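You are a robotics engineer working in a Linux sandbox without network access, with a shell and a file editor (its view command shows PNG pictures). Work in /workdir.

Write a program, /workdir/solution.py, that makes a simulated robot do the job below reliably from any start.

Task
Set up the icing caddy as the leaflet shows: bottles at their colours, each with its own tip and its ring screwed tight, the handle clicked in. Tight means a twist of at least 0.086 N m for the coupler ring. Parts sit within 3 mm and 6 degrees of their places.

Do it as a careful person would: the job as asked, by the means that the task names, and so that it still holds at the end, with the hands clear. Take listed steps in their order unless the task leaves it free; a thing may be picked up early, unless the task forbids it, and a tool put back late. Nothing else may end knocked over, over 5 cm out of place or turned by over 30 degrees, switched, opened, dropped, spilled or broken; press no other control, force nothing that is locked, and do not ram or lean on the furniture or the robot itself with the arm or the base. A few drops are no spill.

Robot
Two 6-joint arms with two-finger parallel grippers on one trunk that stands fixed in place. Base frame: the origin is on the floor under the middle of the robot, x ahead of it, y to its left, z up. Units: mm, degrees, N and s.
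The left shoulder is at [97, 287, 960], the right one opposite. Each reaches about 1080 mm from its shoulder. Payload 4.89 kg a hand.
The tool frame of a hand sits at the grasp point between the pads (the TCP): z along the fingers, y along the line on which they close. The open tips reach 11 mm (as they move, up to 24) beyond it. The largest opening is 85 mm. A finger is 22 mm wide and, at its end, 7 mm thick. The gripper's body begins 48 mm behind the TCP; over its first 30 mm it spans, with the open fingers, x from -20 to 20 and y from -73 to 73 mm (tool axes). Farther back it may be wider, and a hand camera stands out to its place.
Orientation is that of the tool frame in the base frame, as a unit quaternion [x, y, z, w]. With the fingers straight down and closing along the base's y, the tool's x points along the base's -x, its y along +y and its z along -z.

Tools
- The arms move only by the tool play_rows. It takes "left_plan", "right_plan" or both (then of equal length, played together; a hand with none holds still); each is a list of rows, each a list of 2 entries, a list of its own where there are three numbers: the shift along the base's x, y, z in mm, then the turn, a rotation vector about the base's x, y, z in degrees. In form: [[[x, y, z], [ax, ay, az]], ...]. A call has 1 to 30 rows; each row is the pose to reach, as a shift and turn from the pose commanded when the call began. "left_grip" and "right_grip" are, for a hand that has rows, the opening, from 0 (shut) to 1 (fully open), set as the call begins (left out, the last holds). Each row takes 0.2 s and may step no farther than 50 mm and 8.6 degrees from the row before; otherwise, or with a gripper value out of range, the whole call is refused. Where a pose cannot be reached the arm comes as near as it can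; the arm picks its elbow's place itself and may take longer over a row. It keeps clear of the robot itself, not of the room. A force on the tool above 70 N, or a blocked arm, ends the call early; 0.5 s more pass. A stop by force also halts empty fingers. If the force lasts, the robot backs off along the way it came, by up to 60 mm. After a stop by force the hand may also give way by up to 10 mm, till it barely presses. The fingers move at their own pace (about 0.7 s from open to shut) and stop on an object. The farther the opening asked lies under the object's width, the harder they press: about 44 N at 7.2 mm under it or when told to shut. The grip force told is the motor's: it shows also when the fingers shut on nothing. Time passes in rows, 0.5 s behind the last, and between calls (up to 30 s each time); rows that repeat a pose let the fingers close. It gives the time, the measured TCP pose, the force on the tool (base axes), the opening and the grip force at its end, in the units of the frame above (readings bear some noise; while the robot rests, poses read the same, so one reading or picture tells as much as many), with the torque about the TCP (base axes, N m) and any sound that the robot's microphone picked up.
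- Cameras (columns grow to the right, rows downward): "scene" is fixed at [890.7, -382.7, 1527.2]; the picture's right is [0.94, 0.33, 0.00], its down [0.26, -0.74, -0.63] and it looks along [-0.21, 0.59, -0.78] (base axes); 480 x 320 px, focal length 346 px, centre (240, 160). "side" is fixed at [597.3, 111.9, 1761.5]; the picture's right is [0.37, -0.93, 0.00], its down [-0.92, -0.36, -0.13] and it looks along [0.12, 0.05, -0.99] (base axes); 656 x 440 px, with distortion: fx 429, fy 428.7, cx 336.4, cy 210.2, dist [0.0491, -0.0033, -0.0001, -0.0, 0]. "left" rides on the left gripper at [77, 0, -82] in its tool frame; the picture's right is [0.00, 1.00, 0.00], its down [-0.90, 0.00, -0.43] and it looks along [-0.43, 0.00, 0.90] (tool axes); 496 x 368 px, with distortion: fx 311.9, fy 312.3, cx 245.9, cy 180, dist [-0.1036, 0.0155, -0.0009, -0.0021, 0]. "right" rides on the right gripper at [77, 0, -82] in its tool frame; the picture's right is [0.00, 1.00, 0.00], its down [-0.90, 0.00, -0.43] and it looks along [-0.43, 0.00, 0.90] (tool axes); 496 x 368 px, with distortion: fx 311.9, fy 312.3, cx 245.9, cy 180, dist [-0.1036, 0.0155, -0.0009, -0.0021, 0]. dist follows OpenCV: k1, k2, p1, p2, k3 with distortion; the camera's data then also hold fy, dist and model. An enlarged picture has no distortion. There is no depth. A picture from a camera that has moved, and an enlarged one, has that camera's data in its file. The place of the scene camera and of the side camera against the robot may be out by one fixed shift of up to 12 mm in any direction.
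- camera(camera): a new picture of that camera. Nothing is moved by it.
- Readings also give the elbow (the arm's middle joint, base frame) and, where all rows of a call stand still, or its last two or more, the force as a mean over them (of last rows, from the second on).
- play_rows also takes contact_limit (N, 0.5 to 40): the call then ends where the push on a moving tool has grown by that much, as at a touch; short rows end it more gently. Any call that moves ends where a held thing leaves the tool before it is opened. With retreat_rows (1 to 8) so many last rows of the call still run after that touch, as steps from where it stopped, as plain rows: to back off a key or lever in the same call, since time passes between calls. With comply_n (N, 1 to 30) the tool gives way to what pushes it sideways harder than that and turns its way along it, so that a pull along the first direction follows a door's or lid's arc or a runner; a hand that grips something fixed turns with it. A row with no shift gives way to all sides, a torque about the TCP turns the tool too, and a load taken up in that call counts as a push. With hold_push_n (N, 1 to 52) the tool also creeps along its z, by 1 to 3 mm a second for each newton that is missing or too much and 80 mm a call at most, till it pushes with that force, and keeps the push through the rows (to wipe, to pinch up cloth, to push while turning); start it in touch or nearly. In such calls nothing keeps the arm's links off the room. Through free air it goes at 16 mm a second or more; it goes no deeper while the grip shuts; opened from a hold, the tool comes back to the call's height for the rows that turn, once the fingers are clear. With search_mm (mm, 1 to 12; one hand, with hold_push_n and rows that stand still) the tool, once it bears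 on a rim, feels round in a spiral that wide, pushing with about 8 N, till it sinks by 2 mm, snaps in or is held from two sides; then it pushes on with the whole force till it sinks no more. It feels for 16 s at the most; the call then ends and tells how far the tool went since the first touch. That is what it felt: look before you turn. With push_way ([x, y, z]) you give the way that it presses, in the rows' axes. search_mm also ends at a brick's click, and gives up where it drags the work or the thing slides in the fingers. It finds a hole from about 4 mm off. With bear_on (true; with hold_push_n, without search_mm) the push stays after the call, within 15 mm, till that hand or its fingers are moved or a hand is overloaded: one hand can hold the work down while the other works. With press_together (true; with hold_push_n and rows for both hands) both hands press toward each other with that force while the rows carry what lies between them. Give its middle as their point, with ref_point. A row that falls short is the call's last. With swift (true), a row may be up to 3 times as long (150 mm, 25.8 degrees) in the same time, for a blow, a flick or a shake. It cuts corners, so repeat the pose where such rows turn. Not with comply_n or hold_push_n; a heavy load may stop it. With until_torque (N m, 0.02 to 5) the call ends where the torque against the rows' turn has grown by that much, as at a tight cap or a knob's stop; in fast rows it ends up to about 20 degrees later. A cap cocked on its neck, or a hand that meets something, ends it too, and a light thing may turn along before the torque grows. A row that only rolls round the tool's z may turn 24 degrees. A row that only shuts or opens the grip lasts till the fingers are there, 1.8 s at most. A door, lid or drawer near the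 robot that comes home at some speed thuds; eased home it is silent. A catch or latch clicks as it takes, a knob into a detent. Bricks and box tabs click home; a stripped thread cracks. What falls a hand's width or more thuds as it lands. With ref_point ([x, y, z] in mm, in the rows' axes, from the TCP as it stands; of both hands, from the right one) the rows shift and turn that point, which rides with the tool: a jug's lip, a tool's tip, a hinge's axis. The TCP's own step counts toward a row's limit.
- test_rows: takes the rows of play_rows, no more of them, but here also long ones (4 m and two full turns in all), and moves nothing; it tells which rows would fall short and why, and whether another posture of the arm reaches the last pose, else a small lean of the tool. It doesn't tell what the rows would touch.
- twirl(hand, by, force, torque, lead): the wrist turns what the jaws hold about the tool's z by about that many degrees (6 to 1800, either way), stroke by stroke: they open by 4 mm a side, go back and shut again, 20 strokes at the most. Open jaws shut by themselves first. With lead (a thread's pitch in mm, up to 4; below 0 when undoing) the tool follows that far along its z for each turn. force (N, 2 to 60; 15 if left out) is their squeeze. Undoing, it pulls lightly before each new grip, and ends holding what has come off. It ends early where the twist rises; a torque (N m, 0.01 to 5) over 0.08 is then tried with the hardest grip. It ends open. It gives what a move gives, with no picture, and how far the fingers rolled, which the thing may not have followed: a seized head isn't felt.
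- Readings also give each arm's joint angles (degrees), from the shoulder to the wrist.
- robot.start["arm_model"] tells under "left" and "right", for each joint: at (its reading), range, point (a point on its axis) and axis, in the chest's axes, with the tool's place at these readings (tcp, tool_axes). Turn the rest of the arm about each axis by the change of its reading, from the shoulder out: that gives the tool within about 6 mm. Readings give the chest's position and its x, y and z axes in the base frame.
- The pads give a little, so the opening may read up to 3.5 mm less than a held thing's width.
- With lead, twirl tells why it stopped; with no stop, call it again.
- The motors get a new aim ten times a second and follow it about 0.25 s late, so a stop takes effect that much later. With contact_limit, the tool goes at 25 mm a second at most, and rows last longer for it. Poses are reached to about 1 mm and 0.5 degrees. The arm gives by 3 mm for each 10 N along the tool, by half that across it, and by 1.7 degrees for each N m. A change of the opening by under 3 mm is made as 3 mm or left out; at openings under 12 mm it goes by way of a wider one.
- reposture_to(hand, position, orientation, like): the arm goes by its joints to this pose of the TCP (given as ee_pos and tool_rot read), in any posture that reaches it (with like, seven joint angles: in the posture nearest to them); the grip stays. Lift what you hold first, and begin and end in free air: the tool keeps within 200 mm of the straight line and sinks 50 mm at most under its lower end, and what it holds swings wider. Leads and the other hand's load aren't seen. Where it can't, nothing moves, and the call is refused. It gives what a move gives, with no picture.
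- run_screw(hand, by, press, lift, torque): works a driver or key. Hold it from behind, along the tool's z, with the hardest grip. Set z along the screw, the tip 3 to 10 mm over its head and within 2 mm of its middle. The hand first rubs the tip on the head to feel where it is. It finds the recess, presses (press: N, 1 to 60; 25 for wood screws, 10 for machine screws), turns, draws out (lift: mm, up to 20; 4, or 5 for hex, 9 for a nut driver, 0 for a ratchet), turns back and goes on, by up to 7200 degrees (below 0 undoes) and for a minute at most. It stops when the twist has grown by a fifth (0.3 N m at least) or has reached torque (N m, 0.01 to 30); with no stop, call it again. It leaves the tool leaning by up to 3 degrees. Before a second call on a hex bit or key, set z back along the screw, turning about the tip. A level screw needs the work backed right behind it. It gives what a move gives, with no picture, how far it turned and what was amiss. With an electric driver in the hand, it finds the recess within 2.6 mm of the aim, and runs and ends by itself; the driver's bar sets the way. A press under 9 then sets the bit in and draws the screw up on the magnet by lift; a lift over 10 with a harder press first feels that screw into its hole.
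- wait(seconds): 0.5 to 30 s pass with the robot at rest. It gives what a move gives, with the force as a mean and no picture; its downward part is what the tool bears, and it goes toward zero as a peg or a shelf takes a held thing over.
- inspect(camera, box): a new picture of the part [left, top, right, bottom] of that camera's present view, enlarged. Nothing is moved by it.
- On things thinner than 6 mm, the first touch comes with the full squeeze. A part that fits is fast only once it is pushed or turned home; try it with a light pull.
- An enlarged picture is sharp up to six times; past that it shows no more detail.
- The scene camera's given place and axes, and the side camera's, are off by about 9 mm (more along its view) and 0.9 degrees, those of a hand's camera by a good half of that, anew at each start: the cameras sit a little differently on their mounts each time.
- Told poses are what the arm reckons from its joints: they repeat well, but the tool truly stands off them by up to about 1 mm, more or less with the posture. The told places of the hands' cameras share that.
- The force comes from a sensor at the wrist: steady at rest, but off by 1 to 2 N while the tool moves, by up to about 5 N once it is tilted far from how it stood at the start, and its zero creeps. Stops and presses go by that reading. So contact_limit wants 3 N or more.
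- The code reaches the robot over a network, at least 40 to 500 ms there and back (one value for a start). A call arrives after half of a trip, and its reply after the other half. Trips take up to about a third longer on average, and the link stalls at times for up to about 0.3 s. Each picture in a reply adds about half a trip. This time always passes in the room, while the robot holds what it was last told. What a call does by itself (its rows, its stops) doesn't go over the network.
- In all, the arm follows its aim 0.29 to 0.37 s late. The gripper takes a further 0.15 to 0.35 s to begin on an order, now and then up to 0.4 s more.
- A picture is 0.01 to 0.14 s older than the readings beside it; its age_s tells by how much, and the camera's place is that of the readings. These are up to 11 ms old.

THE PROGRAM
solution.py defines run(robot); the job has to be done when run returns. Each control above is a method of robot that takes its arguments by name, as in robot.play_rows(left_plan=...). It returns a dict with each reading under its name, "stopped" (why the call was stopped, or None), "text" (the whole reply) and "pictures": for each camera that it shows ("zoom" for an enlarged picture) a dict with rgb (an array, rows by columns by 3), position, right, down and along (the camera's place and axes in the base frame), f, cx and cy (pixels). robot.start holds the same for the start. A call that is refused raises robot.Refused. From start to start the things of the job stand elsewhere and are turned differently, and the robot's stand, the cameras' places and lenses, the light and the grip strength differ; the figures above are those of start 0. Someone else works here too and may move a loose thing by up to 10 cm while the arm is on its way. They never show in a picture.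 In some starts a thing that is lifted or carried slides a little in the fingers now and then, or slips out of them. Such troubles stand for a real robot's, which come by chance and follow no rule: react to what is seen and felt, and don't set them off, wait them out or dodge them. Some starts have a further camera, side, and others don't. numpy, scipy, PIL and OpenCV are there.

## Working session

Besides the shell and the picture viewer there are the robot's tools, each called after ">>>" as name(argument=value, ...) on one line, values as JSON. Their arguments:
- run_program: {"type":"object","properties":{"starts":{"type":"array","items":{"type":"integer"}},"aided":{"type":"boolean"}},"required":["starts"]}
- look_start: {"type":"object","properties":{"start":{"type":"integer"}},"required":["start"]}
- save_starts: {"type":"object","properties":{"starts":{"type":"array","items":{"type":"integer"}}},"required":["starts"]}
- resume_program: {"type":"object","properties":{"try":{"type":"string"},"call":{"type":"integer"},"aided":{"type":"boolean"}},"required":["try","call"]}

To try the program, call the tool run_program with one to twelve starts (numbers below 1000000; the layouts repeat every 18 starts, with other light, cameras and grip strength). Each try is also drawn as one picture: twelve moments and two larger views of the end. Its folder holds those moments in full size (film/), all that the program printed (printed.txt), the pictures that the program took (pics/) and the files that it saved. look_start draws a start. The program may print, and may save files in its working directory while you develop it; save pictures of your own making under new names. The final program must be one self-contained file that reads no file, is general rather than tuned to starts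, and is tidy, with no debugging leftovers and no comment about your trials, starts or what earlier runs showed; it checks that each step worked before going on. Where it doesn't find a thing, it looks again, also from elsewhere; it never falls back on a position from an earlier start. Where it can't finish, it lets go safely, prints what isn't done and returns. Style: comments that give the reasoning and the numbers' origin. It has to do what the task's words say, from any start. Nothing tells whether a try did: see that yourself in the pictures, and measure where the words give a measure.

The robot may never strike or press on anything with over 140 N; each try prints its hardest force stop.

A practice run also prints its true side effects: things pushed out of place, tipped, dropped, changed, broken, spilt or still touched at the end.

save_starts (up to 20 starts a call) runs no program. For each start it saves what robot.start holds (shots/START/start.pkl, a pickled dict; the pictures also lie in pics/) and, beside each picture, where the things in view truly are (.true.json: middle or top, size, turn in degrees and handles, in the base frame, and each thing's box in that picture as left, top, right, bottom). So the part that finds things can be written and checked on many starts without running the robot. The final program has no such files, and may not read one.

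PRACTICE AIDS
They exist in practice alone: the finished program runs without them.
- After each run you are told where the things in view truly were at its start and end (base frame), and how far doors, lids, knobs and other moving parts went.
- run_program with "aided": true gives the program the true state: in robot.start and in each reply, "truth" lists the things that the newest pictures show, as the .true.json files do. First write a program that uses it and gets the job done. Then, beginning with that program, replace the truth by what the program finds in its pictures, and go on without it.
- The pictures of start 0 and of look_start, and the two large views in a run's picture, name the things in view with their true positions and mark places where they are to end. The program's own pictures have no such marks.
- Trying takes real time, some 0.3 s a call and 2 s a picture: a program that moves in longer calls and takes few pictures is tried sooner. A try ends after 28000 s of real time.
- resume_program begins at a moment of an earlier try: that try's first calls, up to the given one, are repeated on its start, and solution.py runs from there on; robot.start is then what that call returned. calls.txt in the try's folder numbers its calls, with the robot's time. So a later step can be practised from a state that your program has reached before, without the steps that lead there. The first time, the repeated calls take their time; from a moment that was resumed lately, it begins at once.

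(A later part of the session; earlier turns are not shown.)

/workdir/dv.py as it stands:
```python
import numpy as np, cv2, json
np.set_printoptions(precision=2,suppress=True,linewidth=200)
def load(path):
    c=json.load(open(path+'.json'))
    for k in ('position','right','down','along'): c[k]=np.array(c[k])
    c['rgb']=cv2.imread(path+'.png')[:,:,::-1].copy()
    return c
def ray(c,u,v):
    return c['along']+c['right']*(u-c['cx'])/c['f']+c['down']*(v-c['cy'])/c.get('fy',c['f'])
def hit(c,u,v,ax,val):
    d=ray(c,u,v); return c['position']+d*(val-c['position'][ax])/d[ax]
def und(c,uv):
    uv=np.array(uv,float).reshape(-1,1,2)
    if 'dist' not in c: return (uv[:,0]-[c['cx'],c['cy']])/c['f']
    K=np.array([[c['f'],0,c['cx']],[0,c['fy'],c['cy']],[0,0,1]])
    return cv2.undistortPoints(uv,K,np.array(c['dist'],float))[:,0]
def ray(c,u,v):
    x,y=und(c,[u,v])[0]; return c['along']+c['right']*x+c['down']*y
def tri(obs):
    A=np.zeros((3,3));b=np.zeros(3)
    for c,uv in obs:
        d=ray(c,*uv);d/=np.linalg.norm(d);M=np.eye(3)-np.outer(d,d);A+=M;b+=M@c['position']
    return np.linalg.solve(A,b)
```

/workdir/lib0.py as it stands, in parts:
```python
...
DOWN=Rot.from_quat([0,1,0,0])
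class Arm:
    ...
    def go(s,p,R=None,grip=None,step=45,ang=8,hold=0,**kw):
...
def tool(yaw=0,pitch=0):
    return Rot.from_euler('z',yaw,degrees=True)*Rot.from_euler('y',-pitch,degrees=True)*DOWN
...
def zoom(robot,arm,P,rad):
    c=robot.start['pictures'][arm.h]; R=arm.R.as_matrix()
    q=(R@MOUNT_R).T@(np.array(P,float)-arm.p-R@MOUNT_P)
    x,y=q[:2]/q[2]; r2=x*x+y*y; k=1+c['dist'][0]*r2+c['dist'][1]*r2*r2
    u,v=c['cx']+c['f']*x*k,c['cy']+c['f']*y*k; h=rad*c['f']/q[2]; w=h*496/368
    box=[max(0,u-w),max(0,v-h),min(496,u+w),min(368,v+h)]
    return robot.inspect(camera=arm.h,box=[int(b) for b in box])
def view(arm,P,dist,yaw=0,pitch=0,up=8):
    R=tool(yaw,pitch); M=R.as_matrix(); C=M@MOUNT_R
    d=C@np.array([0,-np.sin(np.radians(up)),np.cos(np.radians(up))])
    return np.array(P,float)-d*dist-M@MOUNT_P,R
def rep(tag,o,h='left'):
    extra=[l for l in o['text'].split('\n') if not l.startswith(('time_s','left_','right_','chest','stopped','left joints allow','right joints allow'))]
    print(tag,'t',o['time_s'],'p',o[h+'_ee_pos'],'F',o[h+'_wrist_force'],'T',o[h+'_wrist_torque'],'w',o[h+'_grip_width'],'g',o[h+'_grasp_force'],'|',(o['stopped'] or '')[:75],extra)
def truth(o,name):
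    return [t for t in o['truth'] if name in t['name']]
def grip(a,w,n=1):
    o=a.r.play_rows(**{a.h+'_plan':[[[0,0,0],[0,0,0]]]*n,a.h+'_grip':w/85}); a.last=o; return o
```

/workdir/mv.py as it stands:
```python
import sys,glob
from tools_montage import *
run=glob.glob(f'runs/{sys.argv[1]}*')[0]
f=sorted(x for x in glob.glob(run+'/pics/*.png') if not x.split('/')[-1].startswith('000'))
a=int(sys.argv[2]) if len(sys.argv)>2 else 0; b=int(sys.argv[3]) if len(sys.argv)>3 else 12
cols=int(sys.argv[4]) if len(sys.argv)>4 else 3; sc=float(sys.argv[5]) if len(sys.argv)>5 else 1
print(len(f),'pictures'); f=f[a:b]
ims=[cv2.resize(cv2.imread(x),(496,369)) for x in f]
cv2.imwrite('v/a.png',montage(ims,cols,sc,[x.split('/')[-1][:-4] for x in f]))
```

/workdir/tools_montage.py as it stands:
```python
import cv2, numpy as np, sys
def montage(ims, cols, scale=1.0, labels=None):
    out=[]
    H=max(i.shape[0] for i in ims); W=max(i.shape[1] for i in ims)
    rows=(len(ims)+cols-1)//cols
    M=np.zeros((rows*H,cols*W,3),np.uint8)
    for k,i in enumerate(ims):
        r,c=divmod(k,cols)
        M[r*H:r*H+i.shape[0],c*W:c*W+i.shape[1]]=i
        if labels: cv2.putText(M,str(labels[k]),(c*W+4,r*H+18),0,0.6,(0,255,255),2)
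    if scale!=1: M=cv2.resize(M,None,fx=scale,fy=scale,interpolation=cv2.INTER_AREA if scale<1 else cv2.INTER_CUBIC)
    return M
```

View /workdir/v/a.png

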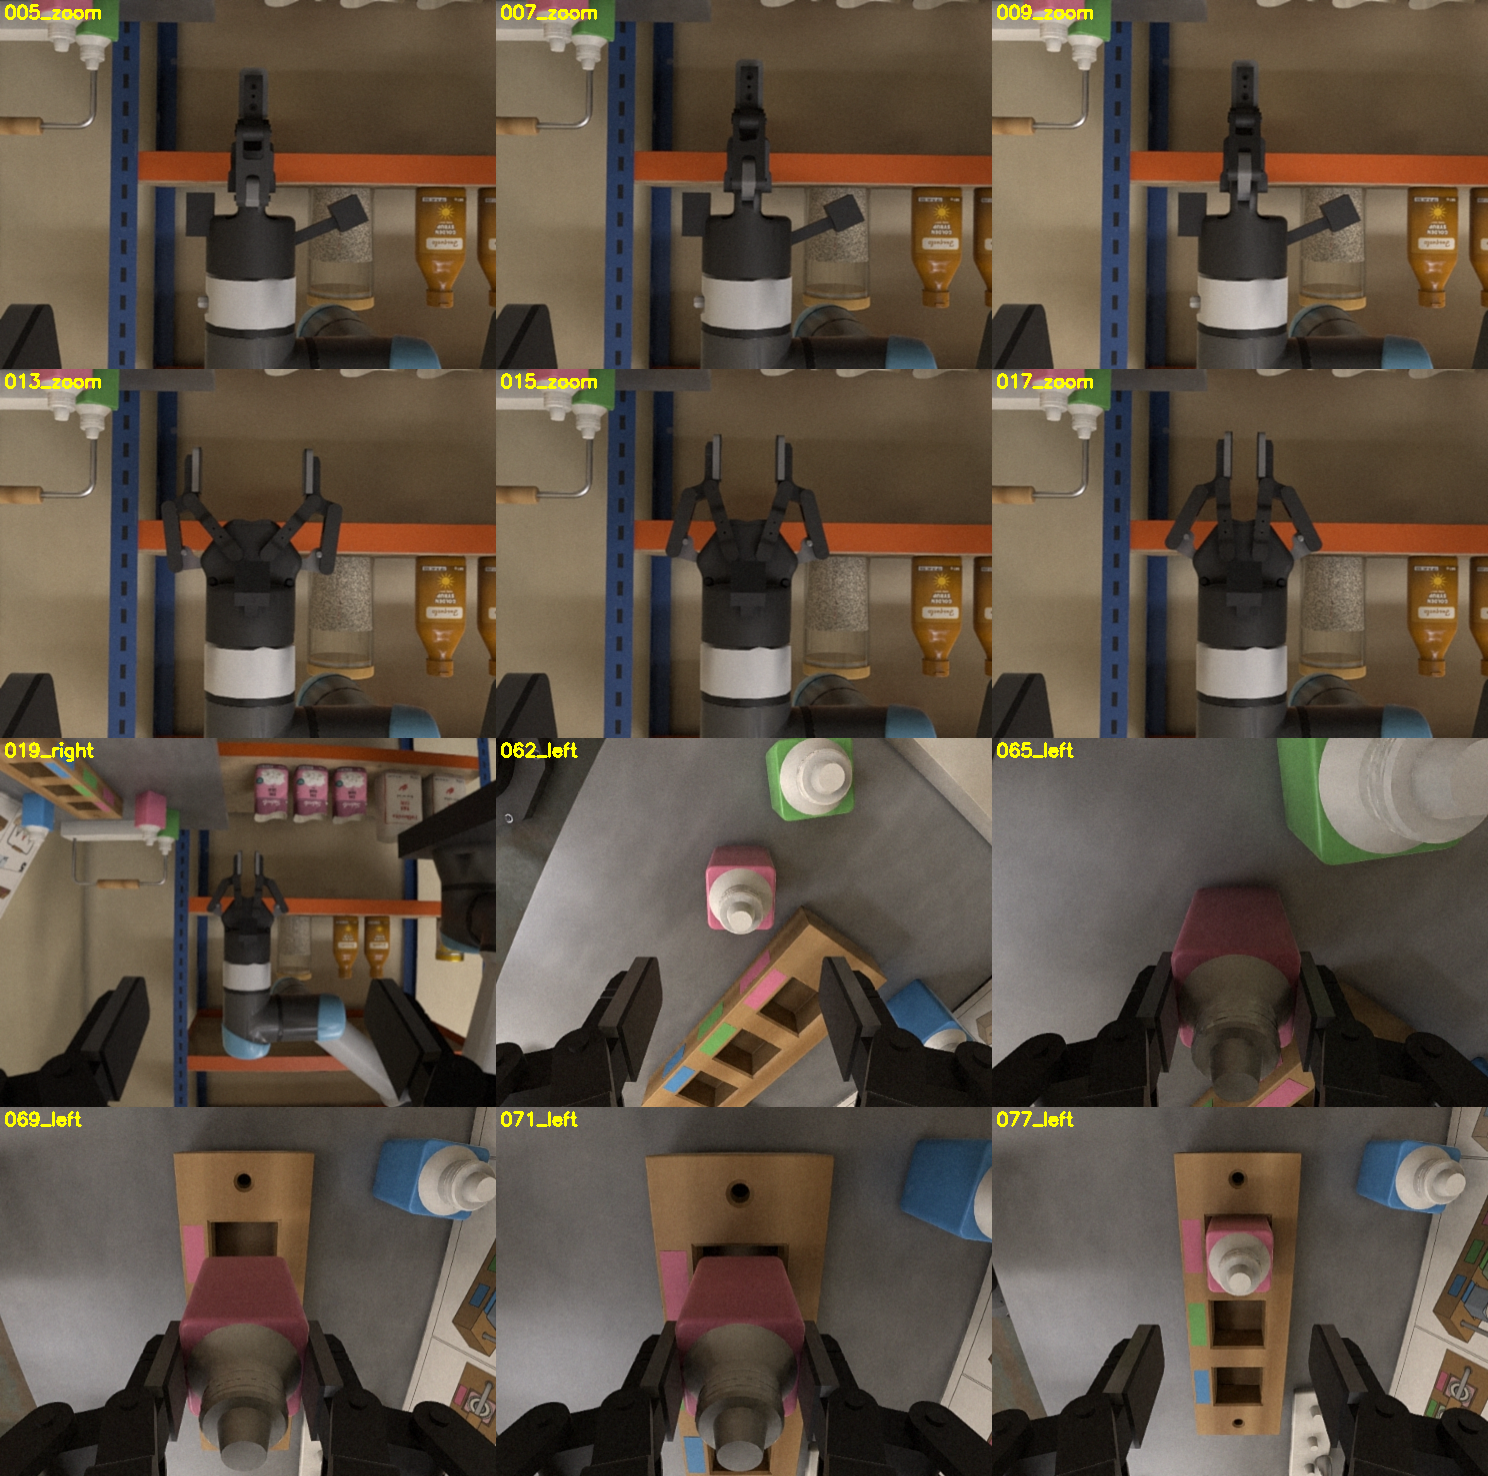

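```bash
cd /workdir; python3 -c "
from dv import *
P='runs/005_start0/pics/'
def m(f,pts):
    c=load(P+f)
    print(f,[ (n,tuple(np.round((hit(c,*uv,1,y)-[560,260,880])[[0,2]]).tolist())) for n,uv,y in pts])
m('007_zoom',[('tip',(252,61),236),('padl',(239,80),236),('padr',(266,80),236),('knuckle',(231,180),205),('kn',(276,180),205),('blockA',(186,193),260),('blockB',(186,237),260),('bodyl',(207,250),260),('bodyr',(296,250),260),('cam1',(354,194),247),('cam2',(368,219),247),('cam3',(342,233),247),('cam4',(329,207),247),('plug',(197,302),260)])
for f,pts in (('013_zoom',[(201,79),(192,79),(184,90),(186,122),(162,135),(174,202),(302,79),(313,79),(320,90),(341,137),(333,205),(250,150)]),('015_zoom',[(225,66),(217,66),(209,76),(208,106),(186,119),(170,183),(280,66),(289,66),(297,76),(318,120),(334,184)]),('017_zoom',[(239,63),(231,63),(224,73),(224,104),(200,117),(173,174),(266,63),(273,63),(281,73),(304,117),(331,176)])):
    m(f,[('',p,252) for p in pts])
"
cat lib0.py > solution.py; cat >> solution.py <<'E'
def run(robot):
    L=Arm(robot,'left'); R=Arm(robot,'right')
    R.go([450,-300,1050],tool(0,0))
    L.go([650,330,1000],tool(0,0)); o=robot.camera(camera='left'); print(truth(o,'caddy'))
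    C=np.array([836,300,0])
    P=np.array([684,376,0])
    L.go(P+[0,0,900],tool(-35,0),grip=60/85)
    L.go(P+[0,0,803]); grip(L,35); L.go(P+[0,0,870]); L.go(C+[0,0,870],tool(-90,0)); L.go(C+[0,0,848])
    rep('in',L.go(C+[0,0,800],step=5,contact_limit=8)); grip(L,56); L.go(C+[0,0,920])
    P=np.array([790,-43,0])
    L.go(P+[0,0,860],tool(-20,0),grip=34/85); zoom(robot,L,P+[0,0,757],30)
    rep('d',L.go(P+[0,0,768])); rep('g',grip(L,10)); zoom(robot,L,P+[0,0,757],25)
    L.go(P+[0,0,900]); rep('o',L.go(C+[0,0,900],tool(0,0),hold=2)); o=zoom(robot,L,C+[0,0,870],40); print(truth(o,'gold'),truth(o,'green'))
    L.go(C+[0,0,876]); zoom(robot,L,C+[0,0,850],30)
    rep('tip',L.go(C+[0,0,850],step=3,contact_limit=4)); rep('w',robot.wait(seconds=0.5)); grip(L,30); L.go(C+[0,0,920],tool(0,20))
    o=zoom(robot,L,C+[0,0,845],35); print(truth(o,'gold'))
    P=np.array([741,193,0])
    L.go(P+[0,0,900],tool(0,0),grip=52/85); L.go(P+[0,0,766]); rep('g',grip(L,27)); zoom(robot,L,P+[0,0,750],25)
    L.go(P+[0,0,910]); L.go(C+[0,0,910],hold=2); o=zoom(robot,L,C+[0,0,870],40); print(truth(o,'ring'))
    L.go(C+[0,0,880]); 
    rep('ring',L.go(C+[0,0,840],step=3,contact_limit=4)); rep('w',robot.wait(seconds=0.5)); o=zoom(robot,L,C+[0,0,835],30); print(truth(o,'ring'))
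    for k in range(3):
        o=robot.twirl(hand='left',by=360,lead=3,torque=0.11); rep('twirl',o); o=zoom(robot,L,C+[0,0,835],30); print(truth(o,'ring'))
E
```

```text
007_zoom [('tip', (-2.0, -20.0)), ('padl', (8.0, -5.0)), ('padr', (-13.0, -5.0)), ('knuckle', (13.0, 75.0)), ('kn', (-20.0, 75.0)), ('blockA', (52.0, 85.0)), ('blockB', (52.0, 122.0)), ('bodyl', (35.0, 132.0)), ('bodyr', (-39.0, 132.0)), ('cam1', (-85.0, 86.0)), ('cam2', (-97.0, 106.0)), ('cam3', (-76.0, 117.0)), ('cam4', (-65.0, 96.0)), ('plug', (43.0, 176.0))]
013_zoom [('', (39.0, -8.0)), ('', (47.0, -8.0)), ('', (53.0, 1.0)), ('', (52.0, 27.0)), ('', (71.0, 38.0)), ('', (61.0, 92.0)), ('', (-43.0, -9.0)), ('', (-52.0, -9.0)), ('', (-58.0, 0.0)), ('', (-75.0, 39.0)), ('', (-69.0, 95.0)), ('', (-1.0, 50.0))]
015_zoom [('', (20.0, -19.0)), ('', (26.0, -19.0)), ('', (33.0, -11.0)), ('', (34.0, 14.0)), ('', (52.0, 24.0)), ('', (65.0, 77.0)), ('', (-25.0, -19.0)), ('', (-33.0, -19.0)), ('', (-39.0, -11.0)), ('', (-57.0, 25.0)), ('', (-70.0, 78.0))]
017_zoom [('', (8.0, -22.0)), ('', (15.0, -22.0)), ('', (21.0, -13.0)), ('', (21.0, 12.0)), ('', (40.0, 23.0)), ('', (62.0, 69.0)), ('', (-14.0, -22.0)), ('', (-20.0, -22.0)), ('', (-26.0, -13.0)), ('', (-45.0, 23.0)), ('', (-67.0, 71.0))]
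```

>>> run_program(starts=[5], aided=true)

```text
start 5: the program ran to its end; ended at 150 s after 44 calls; force stops 0; side effects: none; picture: runs/006_start5/film.png
truly, at the start (base frame, mm): pink icing bottle middle [807.0, 484.0, 785.0], turned 42.0 degrees; silver icing tip middle [749.0, 48.0, 757.0], turned -153.0 degrees; green icing bottle middle [684.0, 376.0, 785.0], turned 145.0 degrees; gold icing tip middle [790.0, -43.0, 757.0], turned 152.0 degrees; blue icing bottle middle [894.0, 499.0, 785.0], turned -106.0 degrees; black icing tip middle [783.0, 103.0, 757.0], turned -53.0 degrees; coupler ring middle [741.0, 193.0, 748.0], turned 96.0 degrees; coupler ring middle [661.0, 166.0, 748.0], turned -53.0 degrees; coupler ring middle [736.0, -13.0, 748.0], turned 96.0 degrees; caddy handle middle [834.0, 584.0, 819.0], turned 5.0 degrees; glass storage jar middle [419.0, 761.0, 1030.0], turned 9.0 degrees; golden syrup bottle middle [278.0, 733.0, 1031.0], turned -1.0 degrees; tape spool middle [808.0, -272.0, 825.0], turned 155.0 degrees; empty core middle [808.0, -272.0, 824.0], turned 108.0 degrees; nozzle stand middle [856.0, 75.0, 751.0], turned -90.0 degrees; wide tape dispenser middle [776.0, -289.0, 797.0], turned -90.0 degrees
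truly, at the end (base frame, mm): pink icing bottle middle [807.0, 484.0, 785.0], turned 42.0 degrees; silver icing tip middle [749.0, 48.0, 757.0], turned -153.0 degrees; green icing bottle middle [836.0, 300.0, 797.0], turned 91.0 degrees; gold icing tip middle [835.0, 300.0, 851.0], turned 173.0 degrees; blue icing bottle middle [894.0, 499.0, 785.0], turned -106.0 degrees; black icing tip middle [783.0, 103.0, 757.0], turned -53.0 degrees; coupler ring middle [836.0, 300.0, 830.0], turned 87.0 degrees; coupler ring middle [661.0, 166.0, 748.0], turned -53.0 degrees; coupler ring middle [736.0, -13.0, 748.0], turned 96.0 degrees; caddy handle middle [834.0, 584.0, 819.0], turned 5.0 degrees; icing caddy middle [836.0, 300.0, 760.0], turned -90.0 degrees; leaflet middle [1023.0, 221.0, 873.0], turned -83.0 degrees; nozzle stand middle [856.0, 75.0, 751.0], turned -90.0 degrees; handle rest middle [834.0, 584.0, 757.0], turned -85.0 degrees; wide tape dispenser middle [776.0, -289.0, 797.0], turned -90.0 degrees; tape spool middle [808.0, -272.0, 825.0], turned 155.0 degrees
size': [34.0, 34.0, 17.0], 'yaw': 96.0, 'tilt': 0, 'foot_top_z': [740.0, 757.0]}]
ring t 66.6 p [835.9, 299.9, 853.4] F [0.9, -0.5, 0.9] T [0.05, 0.1, -0.01] w 33.6 g 27.7 | stopped in row 12 (left hand): the force on the tool changed by as much as  []
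w t 68.1 p [835.9, 299.9, 853.4] F [0.9, 0.1, 0.6] T [0.03, 0.12, -0.01] w 33.6 g 27.7 |  []
[{'name': 'coupler ring', 'centre': [836.0, 300.0, 836.0], 'size': [34.0, 34.0, 17.0], 'yaw': 96.0, 'tilt': 0, 'foot_top_z': [827.0, 844.0]}, {'name': 'coupler ring', 'centre': [661.0, 166.0, 748.0], 'size': [34.0, 34.0, 17.0], 'yaw': -53.0, 'tilt': 0, 'foot_top_z': [740.0, 757.0]}, {'name': 'coupler ring', 'centre': [736.0, -13.0, 748.0], 'size': [34.0, 34.0, 17.0], 'yaw': 96.0, 'tilt': 0, 'foot_top_z': [740.0, 757.0]}]
twirl t 100.8 p [835.6, 300.7, 851.0] F [0.7, -0.2, 0.4] T [0.02, 0.12, -0.02] w 50.4 g 0.1 |  ['fingers rolled: 360.0', 'strokes: 4']
[{'name': 'coupler ring', 'centre': [836.0, 300.0, 833.0], 'size': [34.0, 34.0, 17.0], 'yaw': 98.0, 'tilt': 0, 'foot_top_z': [824.0, 841.0]}, {'name': 'coupler ring', 'centre': [661.0, 166.0, 748.0], 'size': [34.0, 34.0, 17.0], 'yaw': -53.0, 'tilt': 0, 'foot_top_z': [740.0, 757.0]}, {'name': 'coupler ring', 'centre': [736.0, -13.0, 748.0], 'size': [34.0, 34.0, 17.0], 'yaw': 96.0, 'tilt': 0, 'foot_top_z': [740.0, 757.0]}]
twirl t 133.9 p [836.2, 298.6, 848.5] F [0.9, 0.1, 0.6] T [-0.01, 0.14, 0.01] w 50.4 g 0.2 |  ['fingers rolled: 360.0', 'strokes: 4']
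[{'name': 'coupler ring', 'centre': [835.0, 299.0, 830.0], 'size': [34.0, 34.0, 17.0], 'yaw': 98.0, 'tilt': 0, 'foot_top_z': [821.0, 838.0]}, {'name': 'coupler ring', 'centre': [661.0, 166.0, 748.0], 'size': [34.0, 34.0, 17.0], 'yaw': -53.0, 'tilt': 0, 'foot_top_z': [740.0, 757.0]}, {'name': 'coupler ring', 'centre': [736.0, -13.0, 748.0], 'size': [34.0, 34.0, 17.0], 'yaw': 96.0, 'tilt': 0, 'foot_top_z': [740.0, 757.0]}]
twirl t 149.0 p [836.1, 298.9, 848.9] F [1.0, -0.2, 0.1] T [0.04, 0.14, -0.01] w 50.0 g 0.0 | the twist at the wrist rose to the torque asked for ['fingers rolled: 14.0', 'strokes: 2']
[{'name': 'coupler ring', 'centre': [836.0, 300.0, 830.0], 'size': [34.0, 34.0, 17.0], 'yaw': 87.0, 'tilt': 0, 'foot_top_z': [821.0, 838.0]}, {'name': 'coupler ring', 'centre': [661.0, 166.0, 748.0], 'size': [34.0, 34.0, 17.0], 'yaw': -53.0, 'tilt': 0, 'foot_top_z': [740.0, 757.0]}, {'name': 'coupler ring', 'centre': [736.0, -13.0, 748.0], 'size': [34.0, 34.0, 17.0], 'yaw': 96.0, 'tilt': 0, 'foot_top_z': [740.0, 757.0]}]
```

```bash
cd /workdir; grep -vE "^\[\{'name': 'coupler" runs/006_start5/printed.txt | cut -c1-330 | head -12; python3 mv.py 006 1 10
```

```text
[{'name': 'caddy handle', 'centre': [834.0, 584.0, 819.0], 'size': [236.0, 22.0, 151.0], 'yaw': 5.0, 'tilt': 0, 'foot_top_z': [744.0, 895.0]}, {'name': 'icing caddy', 'centre': [836.0, 300.0, 760.0], 'size': [260.0, 84.0, 40.0], 'yaw': -90.0, 'tilt': 0, 'foot_top_z': [740.0, 780.0]}]
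in t 21.1 p [836.0, 300.1, 815.2] F [1.3, 0.0, 0.4] T [0.01, 0.12, -0.01] w 40.7 g 23.2 | stopped in row 10 (left hand): the force on the tool changed by as much as  []
d t 30.4 p [789.7, -43.2, 767.4] F [0.5, -0.7, 0.2] T [0.12, 0.1, 0.0] w 34.0 g 0.1 |  []
g t 32.3 p [789.8, -43.2, 767.6] F [1.1, -0.6, 0.1] T [0.11, 0.15, 0.0] w 17.2 g 23.2 |  []
o t 38.1 p [836.3, 299.7, 899.3] F [0.2, -0.4, -0.2] T [0.07, 0.03, 0.0] w 17.2 g 22.7 |  []
[{'name': 'gold icing tip', 'centre': [836.0, 300.0, 889.0], 'size': [22.0, 22.0, 34.0], 'yaw': 172.0, 'tilt': 0, 'foot_top_z': [872.0, 906.0]}] [{'name': 'green icing bottle', 'centre': [836.0, 300.0, 797.0], 'size': [42.0, 42.0, 91.0], 'yaw': 90.0, 'tilt': 0, 'foot_top_z': [752.0, 843.0]}]
tip t 43.8 p [836.7, 299.7, 861.3] F [1.0, 0.0, 1.1] T [0.02, 0.18, 0.02] w 17.2 g 22.5 | stopped in row 8 (left hand): the force on the tool changed by as much as w []
w t 45.4 p [836.7, 299.7, 861.3] F [1.0, 0.4, 0.7] T [-0.03, 0.16, 0.01] w 17.2 g 22.8 |  []
[{'name': 'gold icing tip', 'centre': [837.0, 300.0, 851.0], 'size': [22.0, 22.0, 34.0], 'yaw': 172.0, 'tilt': 0, 'foot_top_z': [834.0, 868.0]}]
g t 55.8 p [740.5, 192.9, 766.2] F [1.3, 0.1, 0.2] T [0.0, 0.17, 0.01] w 33.6 g 27.6 |  []
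ring t 66.6 p [835.9, 299.9, 853.4] F [0.9, -0.5, 0.9] T [0.05, 0.1, -0.01] w 33.6 g 27.7 | stopped in row 12 (left hand): the force on the tool changed by as much as  []
w t 68.1 p [835.9, 299.9, 853.4] F [0.9, 0.1, 0.6] T [0.03, 0.12, -0.01] w 33.6 g 27.7 |  []
12 pictures
```

View /workdir/v/a.png

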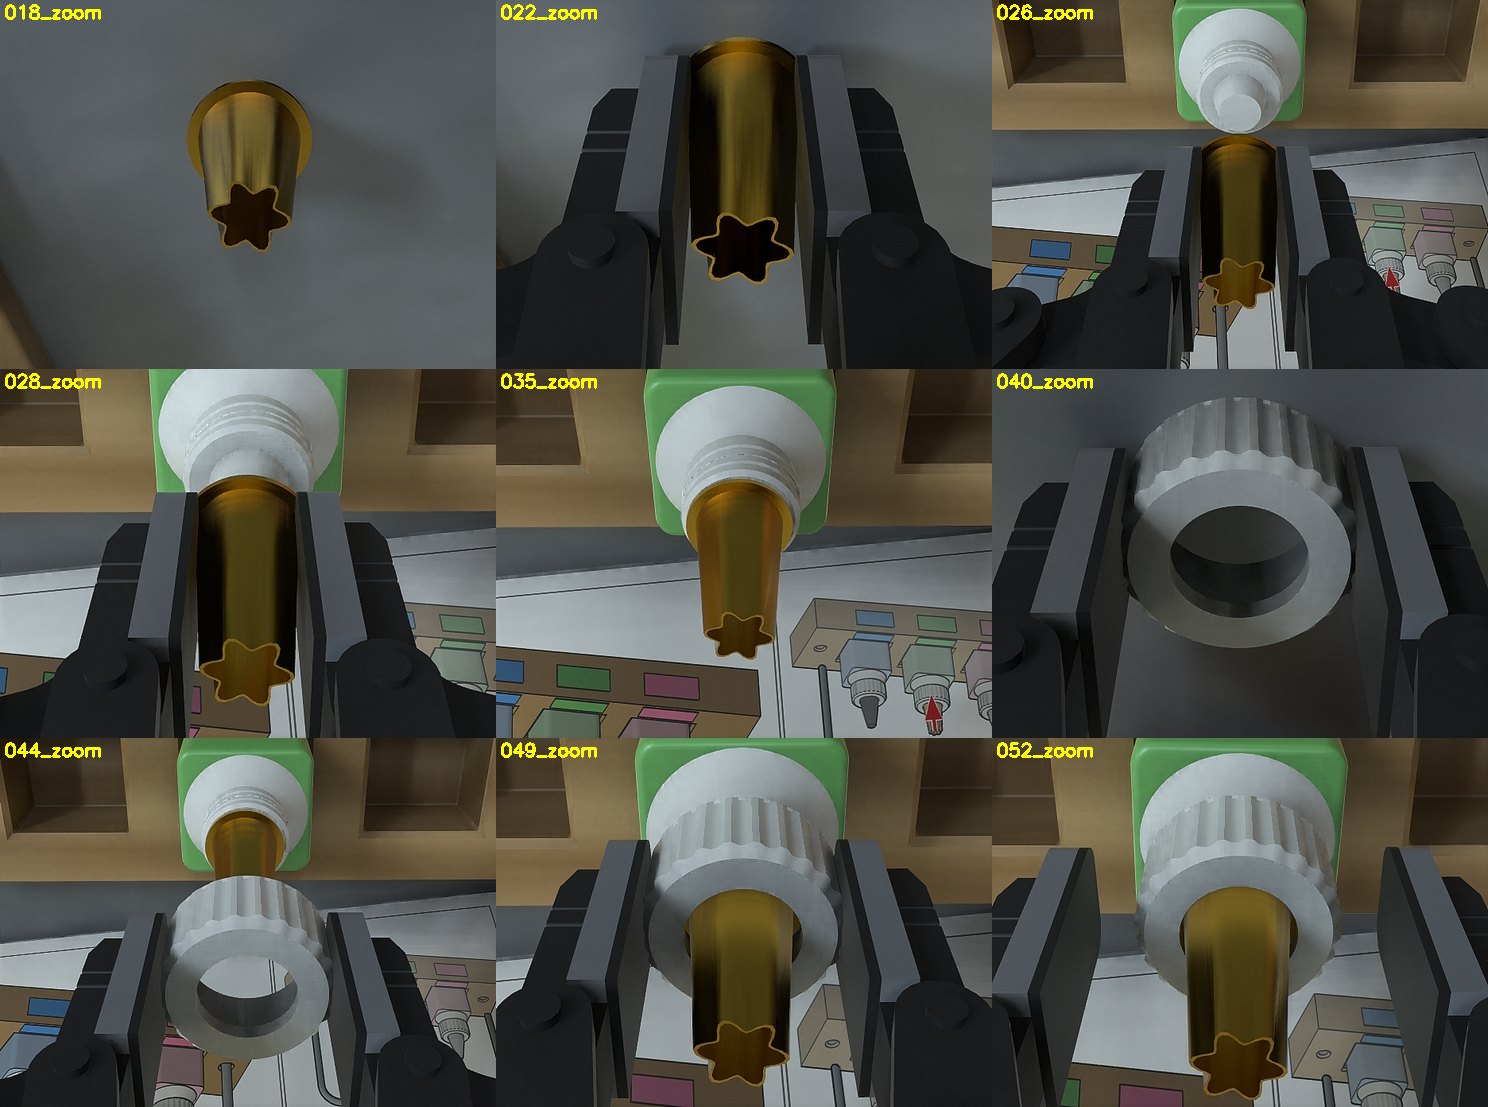

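```bash
cd /workdir; tail -9 runs/006_start5/calls.txt; cat lib0.py > solution.py; cat >> solution.py <<'E'
def run(robot):
    L=Arm(robot,'left'); R=Arm(robot,'right')
    rep('s',robot.start); print(robot.start['left_joint angles'])
    C=np.array([836,300,0])
    rep('g',grip(L,20)); rep('w',robot.wait(seconds=1))
    R0=L.R
    for k in range(1,26):
        o=L.go(L.p,Rot.from_euler('z',-3*k,degrees=True)*R0,hold=4); rep('t%d'%(3*k),o)
        if k%5==0: print([(t['yaw'],t['centre']) for t in zoom(robot,L,C+[0,0,835],30)['truth'] if t['centre'][2]>790 and abs(t['centre'][1]-300)<5])
    rep('g',grip(L,50))
E
```

```text
36 66.6 s play_rows
37 68.1 s wait
38 68.6 s inspect
39 100.8 s twirl
40 101.3 s inspect
41 133.9 s twirl
42 134.5 s inspect
43 149.0 s twirl
44 149.5 s inspect
```

>>> resume_program(try="runs/006_start5", call=42, aided=true)

```text
start 5: the program crashed; ended at 150 s after 7 calls; force stops 0; side effects: ib ring0 is still touched; picture: runs/007_start5/film.png
truly, at the start (base frame, mm): pink icing bottle middle [807.0, 484.0, 785.0], turned 42.0 degrees; silver icing tip middle [749.0, 48.0, 757.0], turned -153.0 degrees; green icing bottle middle [684.0, 376.0, 785.0], turned 145.0 degrees; gold icing tip middle [790.0, -43.0, 757.0], turned 152.0 degrees; blue icing bottle middle [894.0, 499.0, 785.0], turned -106.0 degrees; black icing tip middle [783.0, 103.0, 757.0], turned -53.0 degrees; coupler ring middle [741.0, 193.0, 748.0], turned 96.0 degrees; coupler ring middle [661.0, 166.0, 748.0], turned -53.0 degrees; coupler ring middle [736.0, -13.0, 748.0], turned 96.0 degrees; caddy handle middle [834.0, 584.0, 819.0], turned 5.0 degrees; glass storage jar middle [419.0, 761.0, 1030.0], turned 9.0 degrees; golden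 syrup bottle middle [278.0, 733.0, 1031.0], turned -1.0 degrees; tape spool middle [808.0, -272.0, 825.0], turned 155.0 degrees; empty core middle [808.0, -272.0, 824.0], turned 108.0 degrees; nozzle stand middle [856.0, 75.0, 751.0], turned -90.0 degrees; wide tape dispenser middle [776.0, -289.0, 797.0], turned -90.0 degrees
truly, at the end (base frame, mm): pink icing bottle middle [807.0, 484.0, 785.0], turned 42.0 degrees; silver icing tip middle [749.0, 48.0, 757.0], turned -153.0 degrees; green icing bottle middle [836.0, 300.0, 798.0], turned 87.0 degrees; gold icing tip middle [835.0, 300.0, 851.0], turned 168.0 degrees; blue icing bottle middle [894.0, 499.0, 785.0], turned -106.0 degrees; black icing tip middle [783.0, 103.0, 757.0], turned -53.0 degrees; coupler ring middle [836.0, 300.0, 830.0], turned 85.0 degrees; coupler ring middle [661.0, 166.0, 748.0], turned -53.0 degrees; coupler ring middle [736.0, -13.0, 748.0], turned 96.0 degrees; caddy handle middle [834.0, 584.0, 819.0], turned 5.0 degrees; icing caddy middle [836.0, 300.0, 760.0], turned -90.0 degrees; leaflet middle [1023.0, 221.0, 873.0], turned -83.0 degrees; nozzle stand middle [856.0, 75.0, 751.0], turned -90.0 degrees; handle rest middle [834.0, 584.0, 757.0], turned -85.0 degrees; wide tape dispenser middle [776.0, -289.0, 797.0], turned -90.0 degrees; tape spool middle [808.0, -272.0, 825.0], turned 155.0 degrees
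s t 134.5 p [836.2, 298.5, 848.7] F [1.0, 0.1, 0.5] T [0.0, 0.15, 0.0] w 50.4 g 0.1 |  ['2.36 times; it has an f, cx and cy of its own']
[-0.5, 48.3, 0.0, 64.3, 111.7, 91.3, -0.2]
g t 136.7 p [836.2, 298.6, 848.8] F [1.3, 0.8, 0.8] T [-0.01, 0.18, 0.0] w 33.6 g 36.0 |  []
w t 138.8 p [836.2, 298.6, 848.8] F [1.5, 1.1, 1.2] T [-0.05, 0.22, 0.0] w 33.6 g 35.8 |  []
t3 t 141.0 p [836.3, 298.7, 848.8] F [1.5, 0.5, 0.8] T [-0.01, 0.18, 0.03] w 33.6 g 35.3 |  []
t6 t 143.2 p [836.4, 298.9, 848.9] F [1.4, 0.4, 0.8] T [0.13, 0.05, 0.04] w 33.6 g 35.5 |  []
t9 t 145.4 p [836.7, 299.0, 848.8] F [2.9, 1.9, 0.7] T [0.13, 0.1, 0.05] w 33.6 g 35.7 |  []
t12 t 147.7 p [836.5, 298.9, 848.9] F [2.6, 1.6, 0.7] T [0.17, 0.07, 0.08] w 33.6 g 35.2 |  []
t15 t 150.0 p [836.6, 299.2, 848.8] F [1.4, 1.6, 0.6] T [0.03, 0.15, 0.08] w 33.6 g 35.9 |  []
Traceback (most recent call last):
  File "solution.py", line 53, in run
    if k%5==0: print([(t['yaw'],t['centre']) for t in zoom(robot,L,C+[0,0,835],30)['truth'] if t['centre'][2]>790 and abs(t['centre'][1]-300)<5])
                                                      ~~~~^^^^^^^^^^^^^^^^^^^^^^^^
  File "solution.py", line 28, in zoom
    c=robot.start['pictures'][arm.h]; R=arm.R.as_matrix()
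      ~~~~~~~~~~~~~~~~~~~~~~~^^^^^^^
KeyError: 'left'
```

```bash
cd /workdir; sed -i "s/c=robot.start\['pictures'\]\[arm.h\]; R=/c=dict(f=311.9,cx=245.9,cy=180,dist=[-0.1036,0.0155]); R=/" lib0.py solution.py
```

```text
(no output)
```

>>> resume_program(try="runs/006_start5", call=42, aided=true)

```text
start 5: the program ran to its end; ended at 201 s after 33 calls; force stops 0; side effects: none; picture: runs/008_start5/film.png
truly, at the start (base frame, mm): pink icing bottle middle [807.0, 484.0, 785.0], turned 42.0 degrees; silver icing tip middle [749.0, 48.0, 757.0], turned -153.0 degrees; green icing bottle middle [684.0, 376.0, 785.0], turned 145.0 degrees; gold icing tip middle [790.0, -43.0, 757.0], turned 152.0 degrees; blue icing bottle middle [894.0, 499.0, 785.0], turned -106.0 degrees; black icing tip middle [783.0, 103.0, 757.0], turned -53.0 degrees; coupler ring middle [741.0, 193.0, 748.0], turned 96.0 degrees; coupler ring middle [661.0, 166.0, 748.0], turned -53.0 degrees; coupler ring middle [736.0, -13.0, 748.0], turned 96.0 degrees; caddy handle middle [834.0, 584.0, 819.0], turned 5.0 degrees; glass storage jar middle [419.0, 761.0, 1030.0], turned 9.0 degrees; golden syrup bottle middle [278.0, 733.0, 1031.0], turned -1.0 degrees; tape spool middle [808.0, -272.0, 825.0], turned 155.0 degrees; empty core middle [808.0, -272.0, 824.0], turned 108.0 degrees; nozzle stand middle [856.0, 75.0, 751.0], turned -90.0 degrees; wide tape dispenser middle [776.0, -289.0, 797.0], turned -90.0 degrees
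truly, at the end (base frame, mm): pink icing bottle middle [807.0, 484.0, 785.0], turned 42.0 degrees; silver icing tip middle [749.0, 48.0, 757.0], turned -153.0 degrees; green icing bottle middle [836.0, 300.0, 797.0], turned 72.0 degrees; gold icing tip middle [835.0, 300.0, 851.0], turned 149.0 degrees; blue icing bottle middle [894.0, 499.0, 785.0], turned -106.0 degrees; black icing tip middle [783.0, 103.0, 757.0], turned -53.0 degrees; coupler ring middle [836.0, 300.0, 830.0], turned 53.0 degrees; coupler ring middle [661.0, 166.0, 748.0], turned -53.0 degrees; coupler ring middle [736.0, -13.0, 748.0], turned 96.0 degrees; caddy handle middle [834.0, 584.0, 819.0], turned 5.0 degrees; icing caddy middle [836.0, 300.0, 760.0], turned -105.0 degrees; leaflet middle [1027.0, 220.0, 873.0], turned -84.0 degrees; nozzle stand middle [856.0, 75.0, 751.0], turned -90.0 degrees; handle rest middle [834.0, 584.0, 757.0], turned -85.0 degrees; wide tape dispenser middle [776.0, -289.0, 797.0], turned -90.0 degrees; tape spool middle [808.0, -272.0, 825.0], turned 155.0 degrees
6.2 |  []
[(87.0, [836.0, 300.0, 798.0]), (168.0, [835.0, 300.0, 851.0]), (85.0, [836.0, 300.0, 830.0])]
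t18 t 152.9 p [836.6, 299.2, 848.7] F [1.1, -0.5, 1.1] T [0.01, 0.14, 0.1] w 33.2 g 36.0 |  []
t21 t 155.2 p [836.7, 299.3, 848.6] F [1.4, -0.3, 0.4] T [0.04, 0.18, 0.12] w 33.2 g 35.9 |  []
t24 t 157.5 p [836.3, 299.3, 848.7] F [1.8, 2.0, 0.5] T [0.06, 0.09, 0.19] w 32.8 g 35.7 |  []
t27 t 159.7 p [836.4, 299.3, 848.7] F [1.5, 0.1, 0.3] T [-0.02, 0.15, 0.25] w 32.8 g 35.7 |  []
t30 t 162.0 p [836.5, 299.3, 848.6] F [0.9, -0.8, 0.3] T [-0.1, 0.19, 0.31] w 32.8 g 35.6 |  []
[(87.0, [836.0, 300.0, 798.0]), (167.0, [836.0, 300.0, 851.0]), (76.0, [836.0, 300.0, 830.0])]
t33 t 165.1 p [836.5, 299.3, 848.7] F [1.0, -0.5, 0.3] T [0.0, 0.15, 0.33] w 32.8 g 35.6 |  []
t36 t 167.3 p [836.4, 299.4, 848.7] F [0.8, -0.3, 0.4] T [-0.01, 0.21, 0.33] w 33.2 g 36.1 |  []
t39 t 169.6 p [836.3, 299.2, 848.6] F [0.9, -1.0, 0.0] T [-0.07, 0.21, 0.31] w 33.2 g 35.8 |  []
t42 t 171.9 p [836.3, 299.2, 848.7] F [1.0, -0.4, 0.3] T [0.01, 0.14, 0.38] w 33.2 g 35.9 |  []
t45 t 174.2 p [836.3, 299.3, 848.7] F [1.6, -0.2, 0.6] T [-0.03, 0.25, 0.34] w 33.2 g 35.9 |  []
[(79.0, [836.0, 300.0, 798.0]), (158.0, [836.0, 300.0, 851.0]), (64.0, [836.0, 300.0, 830.0])]
t48 t 177.3 p [836.2, 299.3, 848.7] F [0.4, 0.0, 0.5] T [0.01, 0.12, 0.35] w 33.2 g 36.5 |  []
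t51 t 179.6 p [835.9, 299.2, 848.6] F [1.3, -0.5, 0.4] T [0.02, 0.17, 0.42] w 33.2 g 35.3 |  []
t54 t 181.8 p [835.8, 299.2, 848.5] F [0.4, 0.0, 0.4] T [-0.06, 0.19, 0.41] w 33.2 g 36.1 |  []
t57 t 184.0 p [835.8, 299.2, 848.5] F [1.3, -0.6, 0.9] T [0.02, 0.22, 0.42] w 33.6 g 35.8 |  []
t60 t 186.2 p [836.2, 298.7, 848.5] F [1.4, -0.8, 0.5] T [-0.04, 0.09, 0.37] w 33.6 g 35.8 |  []
[(72.0, [836.0, 299.0, 798.0]), (150.0, [836.0, 300.0, 851.0]), (54.0, [836.0, 300.0, 830.0])]
t63 t 189.2 p [835.9, 298.8, 848.4] F [0.0, -0.3, 0.5] T [-0.01, 0.16, 0.41] w 33.6 g 35.3 |  []
t66 t 191.4 p [835.8, 298.8, 848.3] F [0.6, -0.2, 0.5] T [-0.12, 0.21, 0.36] w 34.0 g 35.7 |  []
t69 t 193.7 p [835.8, 298.9, 848.3] F [0.6, 0.0, 0.2] T [-0.01, 0.15, 0.28] w 34.0 g 35.9 |  []
t72 t 196.0 p [835.7, 298.9, 848.3] F [0.9, 0.2, -0.3] T [-0.07, 0.17, 0.28] w 34.0 g 35.3 |  []
t75 t 198.2 p [835.7, 298.9, 848.3] F [1.2, -0.2, 0.4] T [-0.03, 0.15, 0.21] w 33.6 g 36.1 |  []
[(71.0, [836.0, 300.0, 798.0]), (149.0, [835.0, 300.0, 851.0]), (53.0, [836.0, 300.0, 830.0])]
g t 200.8 p [835.7, 299.0, 848.3] F [0.6, 0.0, 0.5] T [0.01, 0.1, 0.01] w 50.4 g 0.0 |  []
```

```bash
cd /workdir; cat >> lib0.py <<'E'
def tool2(yaw=0,pitch=0,roll=0):
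    return Rot.from_euler('z',yaw,degrees=True)*Rot.from_euler('x',roll,degrees=True)*Rot.from_euler('y',-pitch,degrees=True)*DOWN
E
cat lib0.py > solution.py; cat >> solution.py <<'E'
def run(robot):
    L=Arm(robot,'left'); R=Arm(robot,'right')
    L.go([836,300,960]); L.go([780,420,1000],tool2(5,0,25),grip=50/85)
    H=np.array([834,584,884.]); z=L.R.apply([0,0,1])
    L.go(H-90*z); robot.camera(camera='left')
    rep('d',L.go(H-5*z)); rep('g',grip(L,5)); robot.camera(camera='left')
    rep('up',L.go(L.p+[0,0,50],step=15,hold=3)); o=robot.camera(camera='left'); print(truth(o,'handle'))
    L.go(L.p+[0,0,75])
    C=np.array([836,300,884.]); r=tool2(-90,0,25); z=r.apply([0,0,1])
    L.go(C+[0,0,125]-5*z,r); rep('o',L.go(C+[0,0,50]-5*z,hold=3)); o=robot.camera(camera='left'); print(truth(o,'caddy'))
    p,q=view(R,[836,190,790],260,60,35); R.go(p+[0,0,80],q); R.go(p,q); robot.camera(camera='right'); zoom(robot,R,[836,186,790],30); zoom(robot,R,[836,414,790],30)
    rep('in',L.go(C+[0,0,-5]-5*z,step=4,contact_limit=5)); rep('w',robot.wait(seconds=0.5)); o=robot.camera(camera='right'); print(truth(o,'caddy'))
    for k in range(10):
        o=L.go(L.p+[0,0,-1.5],hold=2); rep('push',o)
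        if o['left_wrist_force'][2]>45: break
    o=robot.camera(camera='right'); print(truth(o,'caddy'))
    rep('g',grip(L,50)); o=robot.camera(camera='right'); print(truth(o,'caddy'))
E
```

```text
(no output)
```

>>> resume_program(try="runs/006_start5", call=44, aided=true)

```text
start 5: the program ran to its end; ended at 209 s after 34 calls; force stops 0; side effects: none; picture: runs/009_start5/film.png
truly, at the start (base frame, mm): pink icing bottle middle [807.0, 484.0, 785.0], turned 42.0 degrees; silver icing tip middle [749.0, 48.0, 757.0], turned -153.0 degrees; green icing bottle middle [684.0, 376.0, 785.0], turned 145.0 degrees; gold icing tip middle [790.0, -43.0, 757.0], turned 152.0 degrees; blue icing bottle middle [894.0, 499.0, 785.0], turned -106.0 degrees; black icing tip middle [783.0, 103.0, 757.0], turned -53.0 degrees; coupler ring middle [741.0, 193.0, 748.0], turned 96.0 degrees; coupler ring middle [661.0, 166.0, 748.0], turned -53.0 degrees; coupler ring middle [736.0, -13.0, 748.0], turned 96.0 degrees; caddy handle middle [834.0, 584.0, 819.0], turned 5.0 degrees; glass storage jar middle [419.0, 761.0, 1030.0], turned 9.0 degrees; golden syrup bottle middle [278.0, 733.0, 1031.0], turned -1.0 degrees; tape spool middle [808.0, -272.0, 825.0], turned 155.0 degrees; empty core middle [808.0, -272.0, 824.0], turned 108.0 degrees; nozzle stand middle [856.0, 75.0, 751.0], turned -90.0 degrees; wide tape dispenser middle [776.0, -289.0, 797.0], turned -90.0 degrees
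truly, at the end (base frame, mm): pink icing bottle middle [807.0, 484.0, 785.0], turned 42.0 degrees; silver icing tip middle [749.0, 48.0, 757.0], turned -153.0 degrees; green icing bottle middle [836.0, 300.0, 797.0], turned 91.0 degrees; gold icing tip middle [835.0, 300.0, 851.0], turned 173.0 degrees; blue icing bottle middle [894.0, 499.0, 785.0], turned -106.0 degrees; black icing tip middle [783.0, 103.0, 757.0], turned -53.0 degrees; coupler ring middle [836.0, 300.0, 830.0], turned 87.0 degrees; coupler ring middle [661.0, 166.0, 748.0], turned -53.0 degrees; coupler ring middle [736.0, -13.0, 748.0], turned 96.0 degrees; caddy handle middle [836.0, 300.0, 836.0], turned -90.0 degrees; icing caddy middle [836.0, 300.0, 760.0], turned -90.0 degrees; nozzle stand middle [856.0, 75.0, 751.0], turned -90.0 degrees; leaflet middle [1023.0, 221.0, 873.0], turned -83.0 degrees; handle rest middle [834.0, 584.0, 757.0], turned -85.0 degrees; tape spool middle [808.0, -272.0, 825.0], turned 155.0 degrees; empty core middle [808.0, -272.0, 824.0], turned 108.0 degrees
1 |  []
[{'name': 'caddy handle', 'centre': [836.0, 301.0, 869.0], 'size': [236.0, 22.0, 151.0], 'yaw': -90.0, 'tilt': 0, 'foot_top_z': [793.0, 945.0]}, {'name': 'icing caddy', 'centre': [836.0, 300.0, 760.0], 'size': [260.0, 84.0, 40.0], 'yaw': -90.0, 'tilt': 0, 'foot_top_z': [740.0, 780.0]}]
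in t 183.7 p [834.3, 300.0, 906.0] F [2.2, -1.2, 2.6] T [0.14, 0.38, 0.06] w 21.6 g 36.5 | stopped in row 11 (left hand): the force on the tool changed by as much as  []
w t 185.4 p [834.3, 300.0, 906.0] F [2.2, -1.2, 2.1] T [0.13, 0.37, 0.06] w 21.6 g 35.9 |  []
[{'name': 'caddy handle', 'centre': [836.0, 300.0, 837.0], 'size': [236.0, 22.0, 151.0], 'yaw': -90.0, 'tilt': 0, 'foot_top_z': [761.0, 912.0]}, {'name': 'icing caddy', 'centre': [836.0, 300.0, 760.0], 'size': [260.0, 84.0, 40.0], 'yaw': -90.0, 'tilt': 0, 'foot_top_z': [740.0, 780.0]}]
push t 188.0 p [834.3, 300.0, 905.9] F [2.6, -1.1, 4.4] T [0.14, 0.41, 0.06] w 21.6 g 35.8 |  []
push t 189.8 p [834.2, 299.9, 905.9] F [2.2, -1.0, 7.4] T [0.12, 0.41, 0.06] w 21.6 g 35.8 |  []
push t 191.6 p [834.1, 299.9, 905.9] F [2.2, -1.1, 9.6] T [0.15, 0.46, 0.05] w 21.6 g 35.3 |  []
push t 193.5 p [834.2, 299.8, 905.8] F [2.3, -0.8, 11.2] T [0.09, 0.5, 0.03] w 21.6 g 35.8 |  []
push t 195.3 p [834.3, 299.7, 905.7] F [2.1, -0.8, 14.4] T [0.09, 0.48, 0.03] w 21.6 g 35.9 |  []
push t 197.1 p [834.1, 300.0, 905.7] F [2.9, -1.8, 16.2] T [0.14, 0.48, 0.06] w 21.6 g 35.6 |  []
push t 199.0 p [834.5, 300.0, 905.6] F [1.9, -0.7, 19.2] T [0.09, 0.44, 0.03] w 21.6 g 35.9 |  []
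push t 200.8 p [834.5, 300.2, 905.5] F [2.1, -1.7, 20.6] T [0.1, 0.37, 0.04] w 21.6 g 35.8 |  []
push t 202.6 p [834.2, 299.7, 904.6] F [1.9, -1.5, 22.5] T [0.02, 0.39, 0.0] w 21.6 g 36.0 |  ['heard: snap']
push t 204.4 p [834.2, 299.7, 904.6] F [2.1, -1.4, 23.7] T [0.04, 0.36, 0.0] w 21.6 g 35.7 |  []
[{'name': 'caddy handle', 'centre': [836.0, 300.0, 836.0], 'size': [236.0, 22.0, 151.0], 'yaw': -90.0, 'tilt': 0, 'foot_top_z': [760.0, 911.0]}, {'name': 'icing caddy', 'centre': [836.0, 300.0, 760.0], 'size': [260.0, 84.0, 40.0], 'yaw': -90.0, 'tilt': 0, 'foot_top_z': [740.0, 780.0]}]
g t 208.1 p [834.2, 299.7, 904.5] F [2.3, -0.2, 2.0] T [0.04, 0.44, -0.01] w 50.4 g 0.2 |  []
[{'name': 'caddy handle', 'centre': [836.0, 300.0, 836.0], 'size': [236.0, 22.0, 151.0], 'yaw': -90.0, 'tilt': 0, 'foot_top_z': [760.0, 911.0]}, {'name': 'icing caddy', 'centre': [836.0, 300.0, 760.0], 'size': [260.0, 84.0, 40.0], 'yaw': -90.0, 'tilt': 0, 'foot_top_z': [740.0, 780.0]}]
```

```bash
cd /workdir; head -8 runs/009_start5/printed.txt | cut -c1-200; python3 mv.py 009 -10 -1
```

```text
d t 158.3 p [834.8, 581.9, 889.0] F [0.6, 0.1, 0.6] T [0.02, 0.08, 0.05] w 50.0 g 0.0 |  []
g t 160.3 p [834.8, 581.9, 888.7] F [0.3, 0.3, 0.4] T [-0.01, 0.12, 0.07] w 21.6 g 35.7 |  []
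up t 163.8 p [834.5, 582.0, 938.2] F [0.5, 0.7, -1.8] T [-0.02, 0.06, 0.05] w 21.6 g 36.5 |  []
[{'name': 'caddy handle', 'centre': [834.0, 584.0, 869.0], 'size': [236.0, 22.0, 151.0], 'yaw': 5.0, 'tilt': 0, 'foot_top_z': [793.0, 945.0]}, {'name': 'handle rest', 'centre': [834.0, 584.0, 757.0], 
o t 172.0 p [834.1, 300.0, 938.2] F [1.9, -0.4, 0.3] T [0.07, 0.38, 0.02] w 21.6 g 36.1 |  []
[{'name': 'caddy handle', 'centre': [836.0, 301.0, 869.0], 'size': [236.0, 22.0, 151.0], 'yaw': -90.0, 'tilt': 0, 'foot_top_z': [793.0, 945.0]}, {'name': 'icing caddy', 'centre': [836.0, 300.0, 760.0]
in t 183.7 p [834.3, 300.0, 906.0] F [2.2, -1.2, 2.6] T [0.14, 0.38, 0.06] w 21.6 g 36.5 | stopped in row 11 (left hand): the force on the tool changed by as much as  []
w t 185.4 p [834.3, 300.0, 906.0] F [2.2, -1.2, 2.1] T [0.13, 0.37, 0.06] w 21.6 g 35.9 |  []
11 pictures
```

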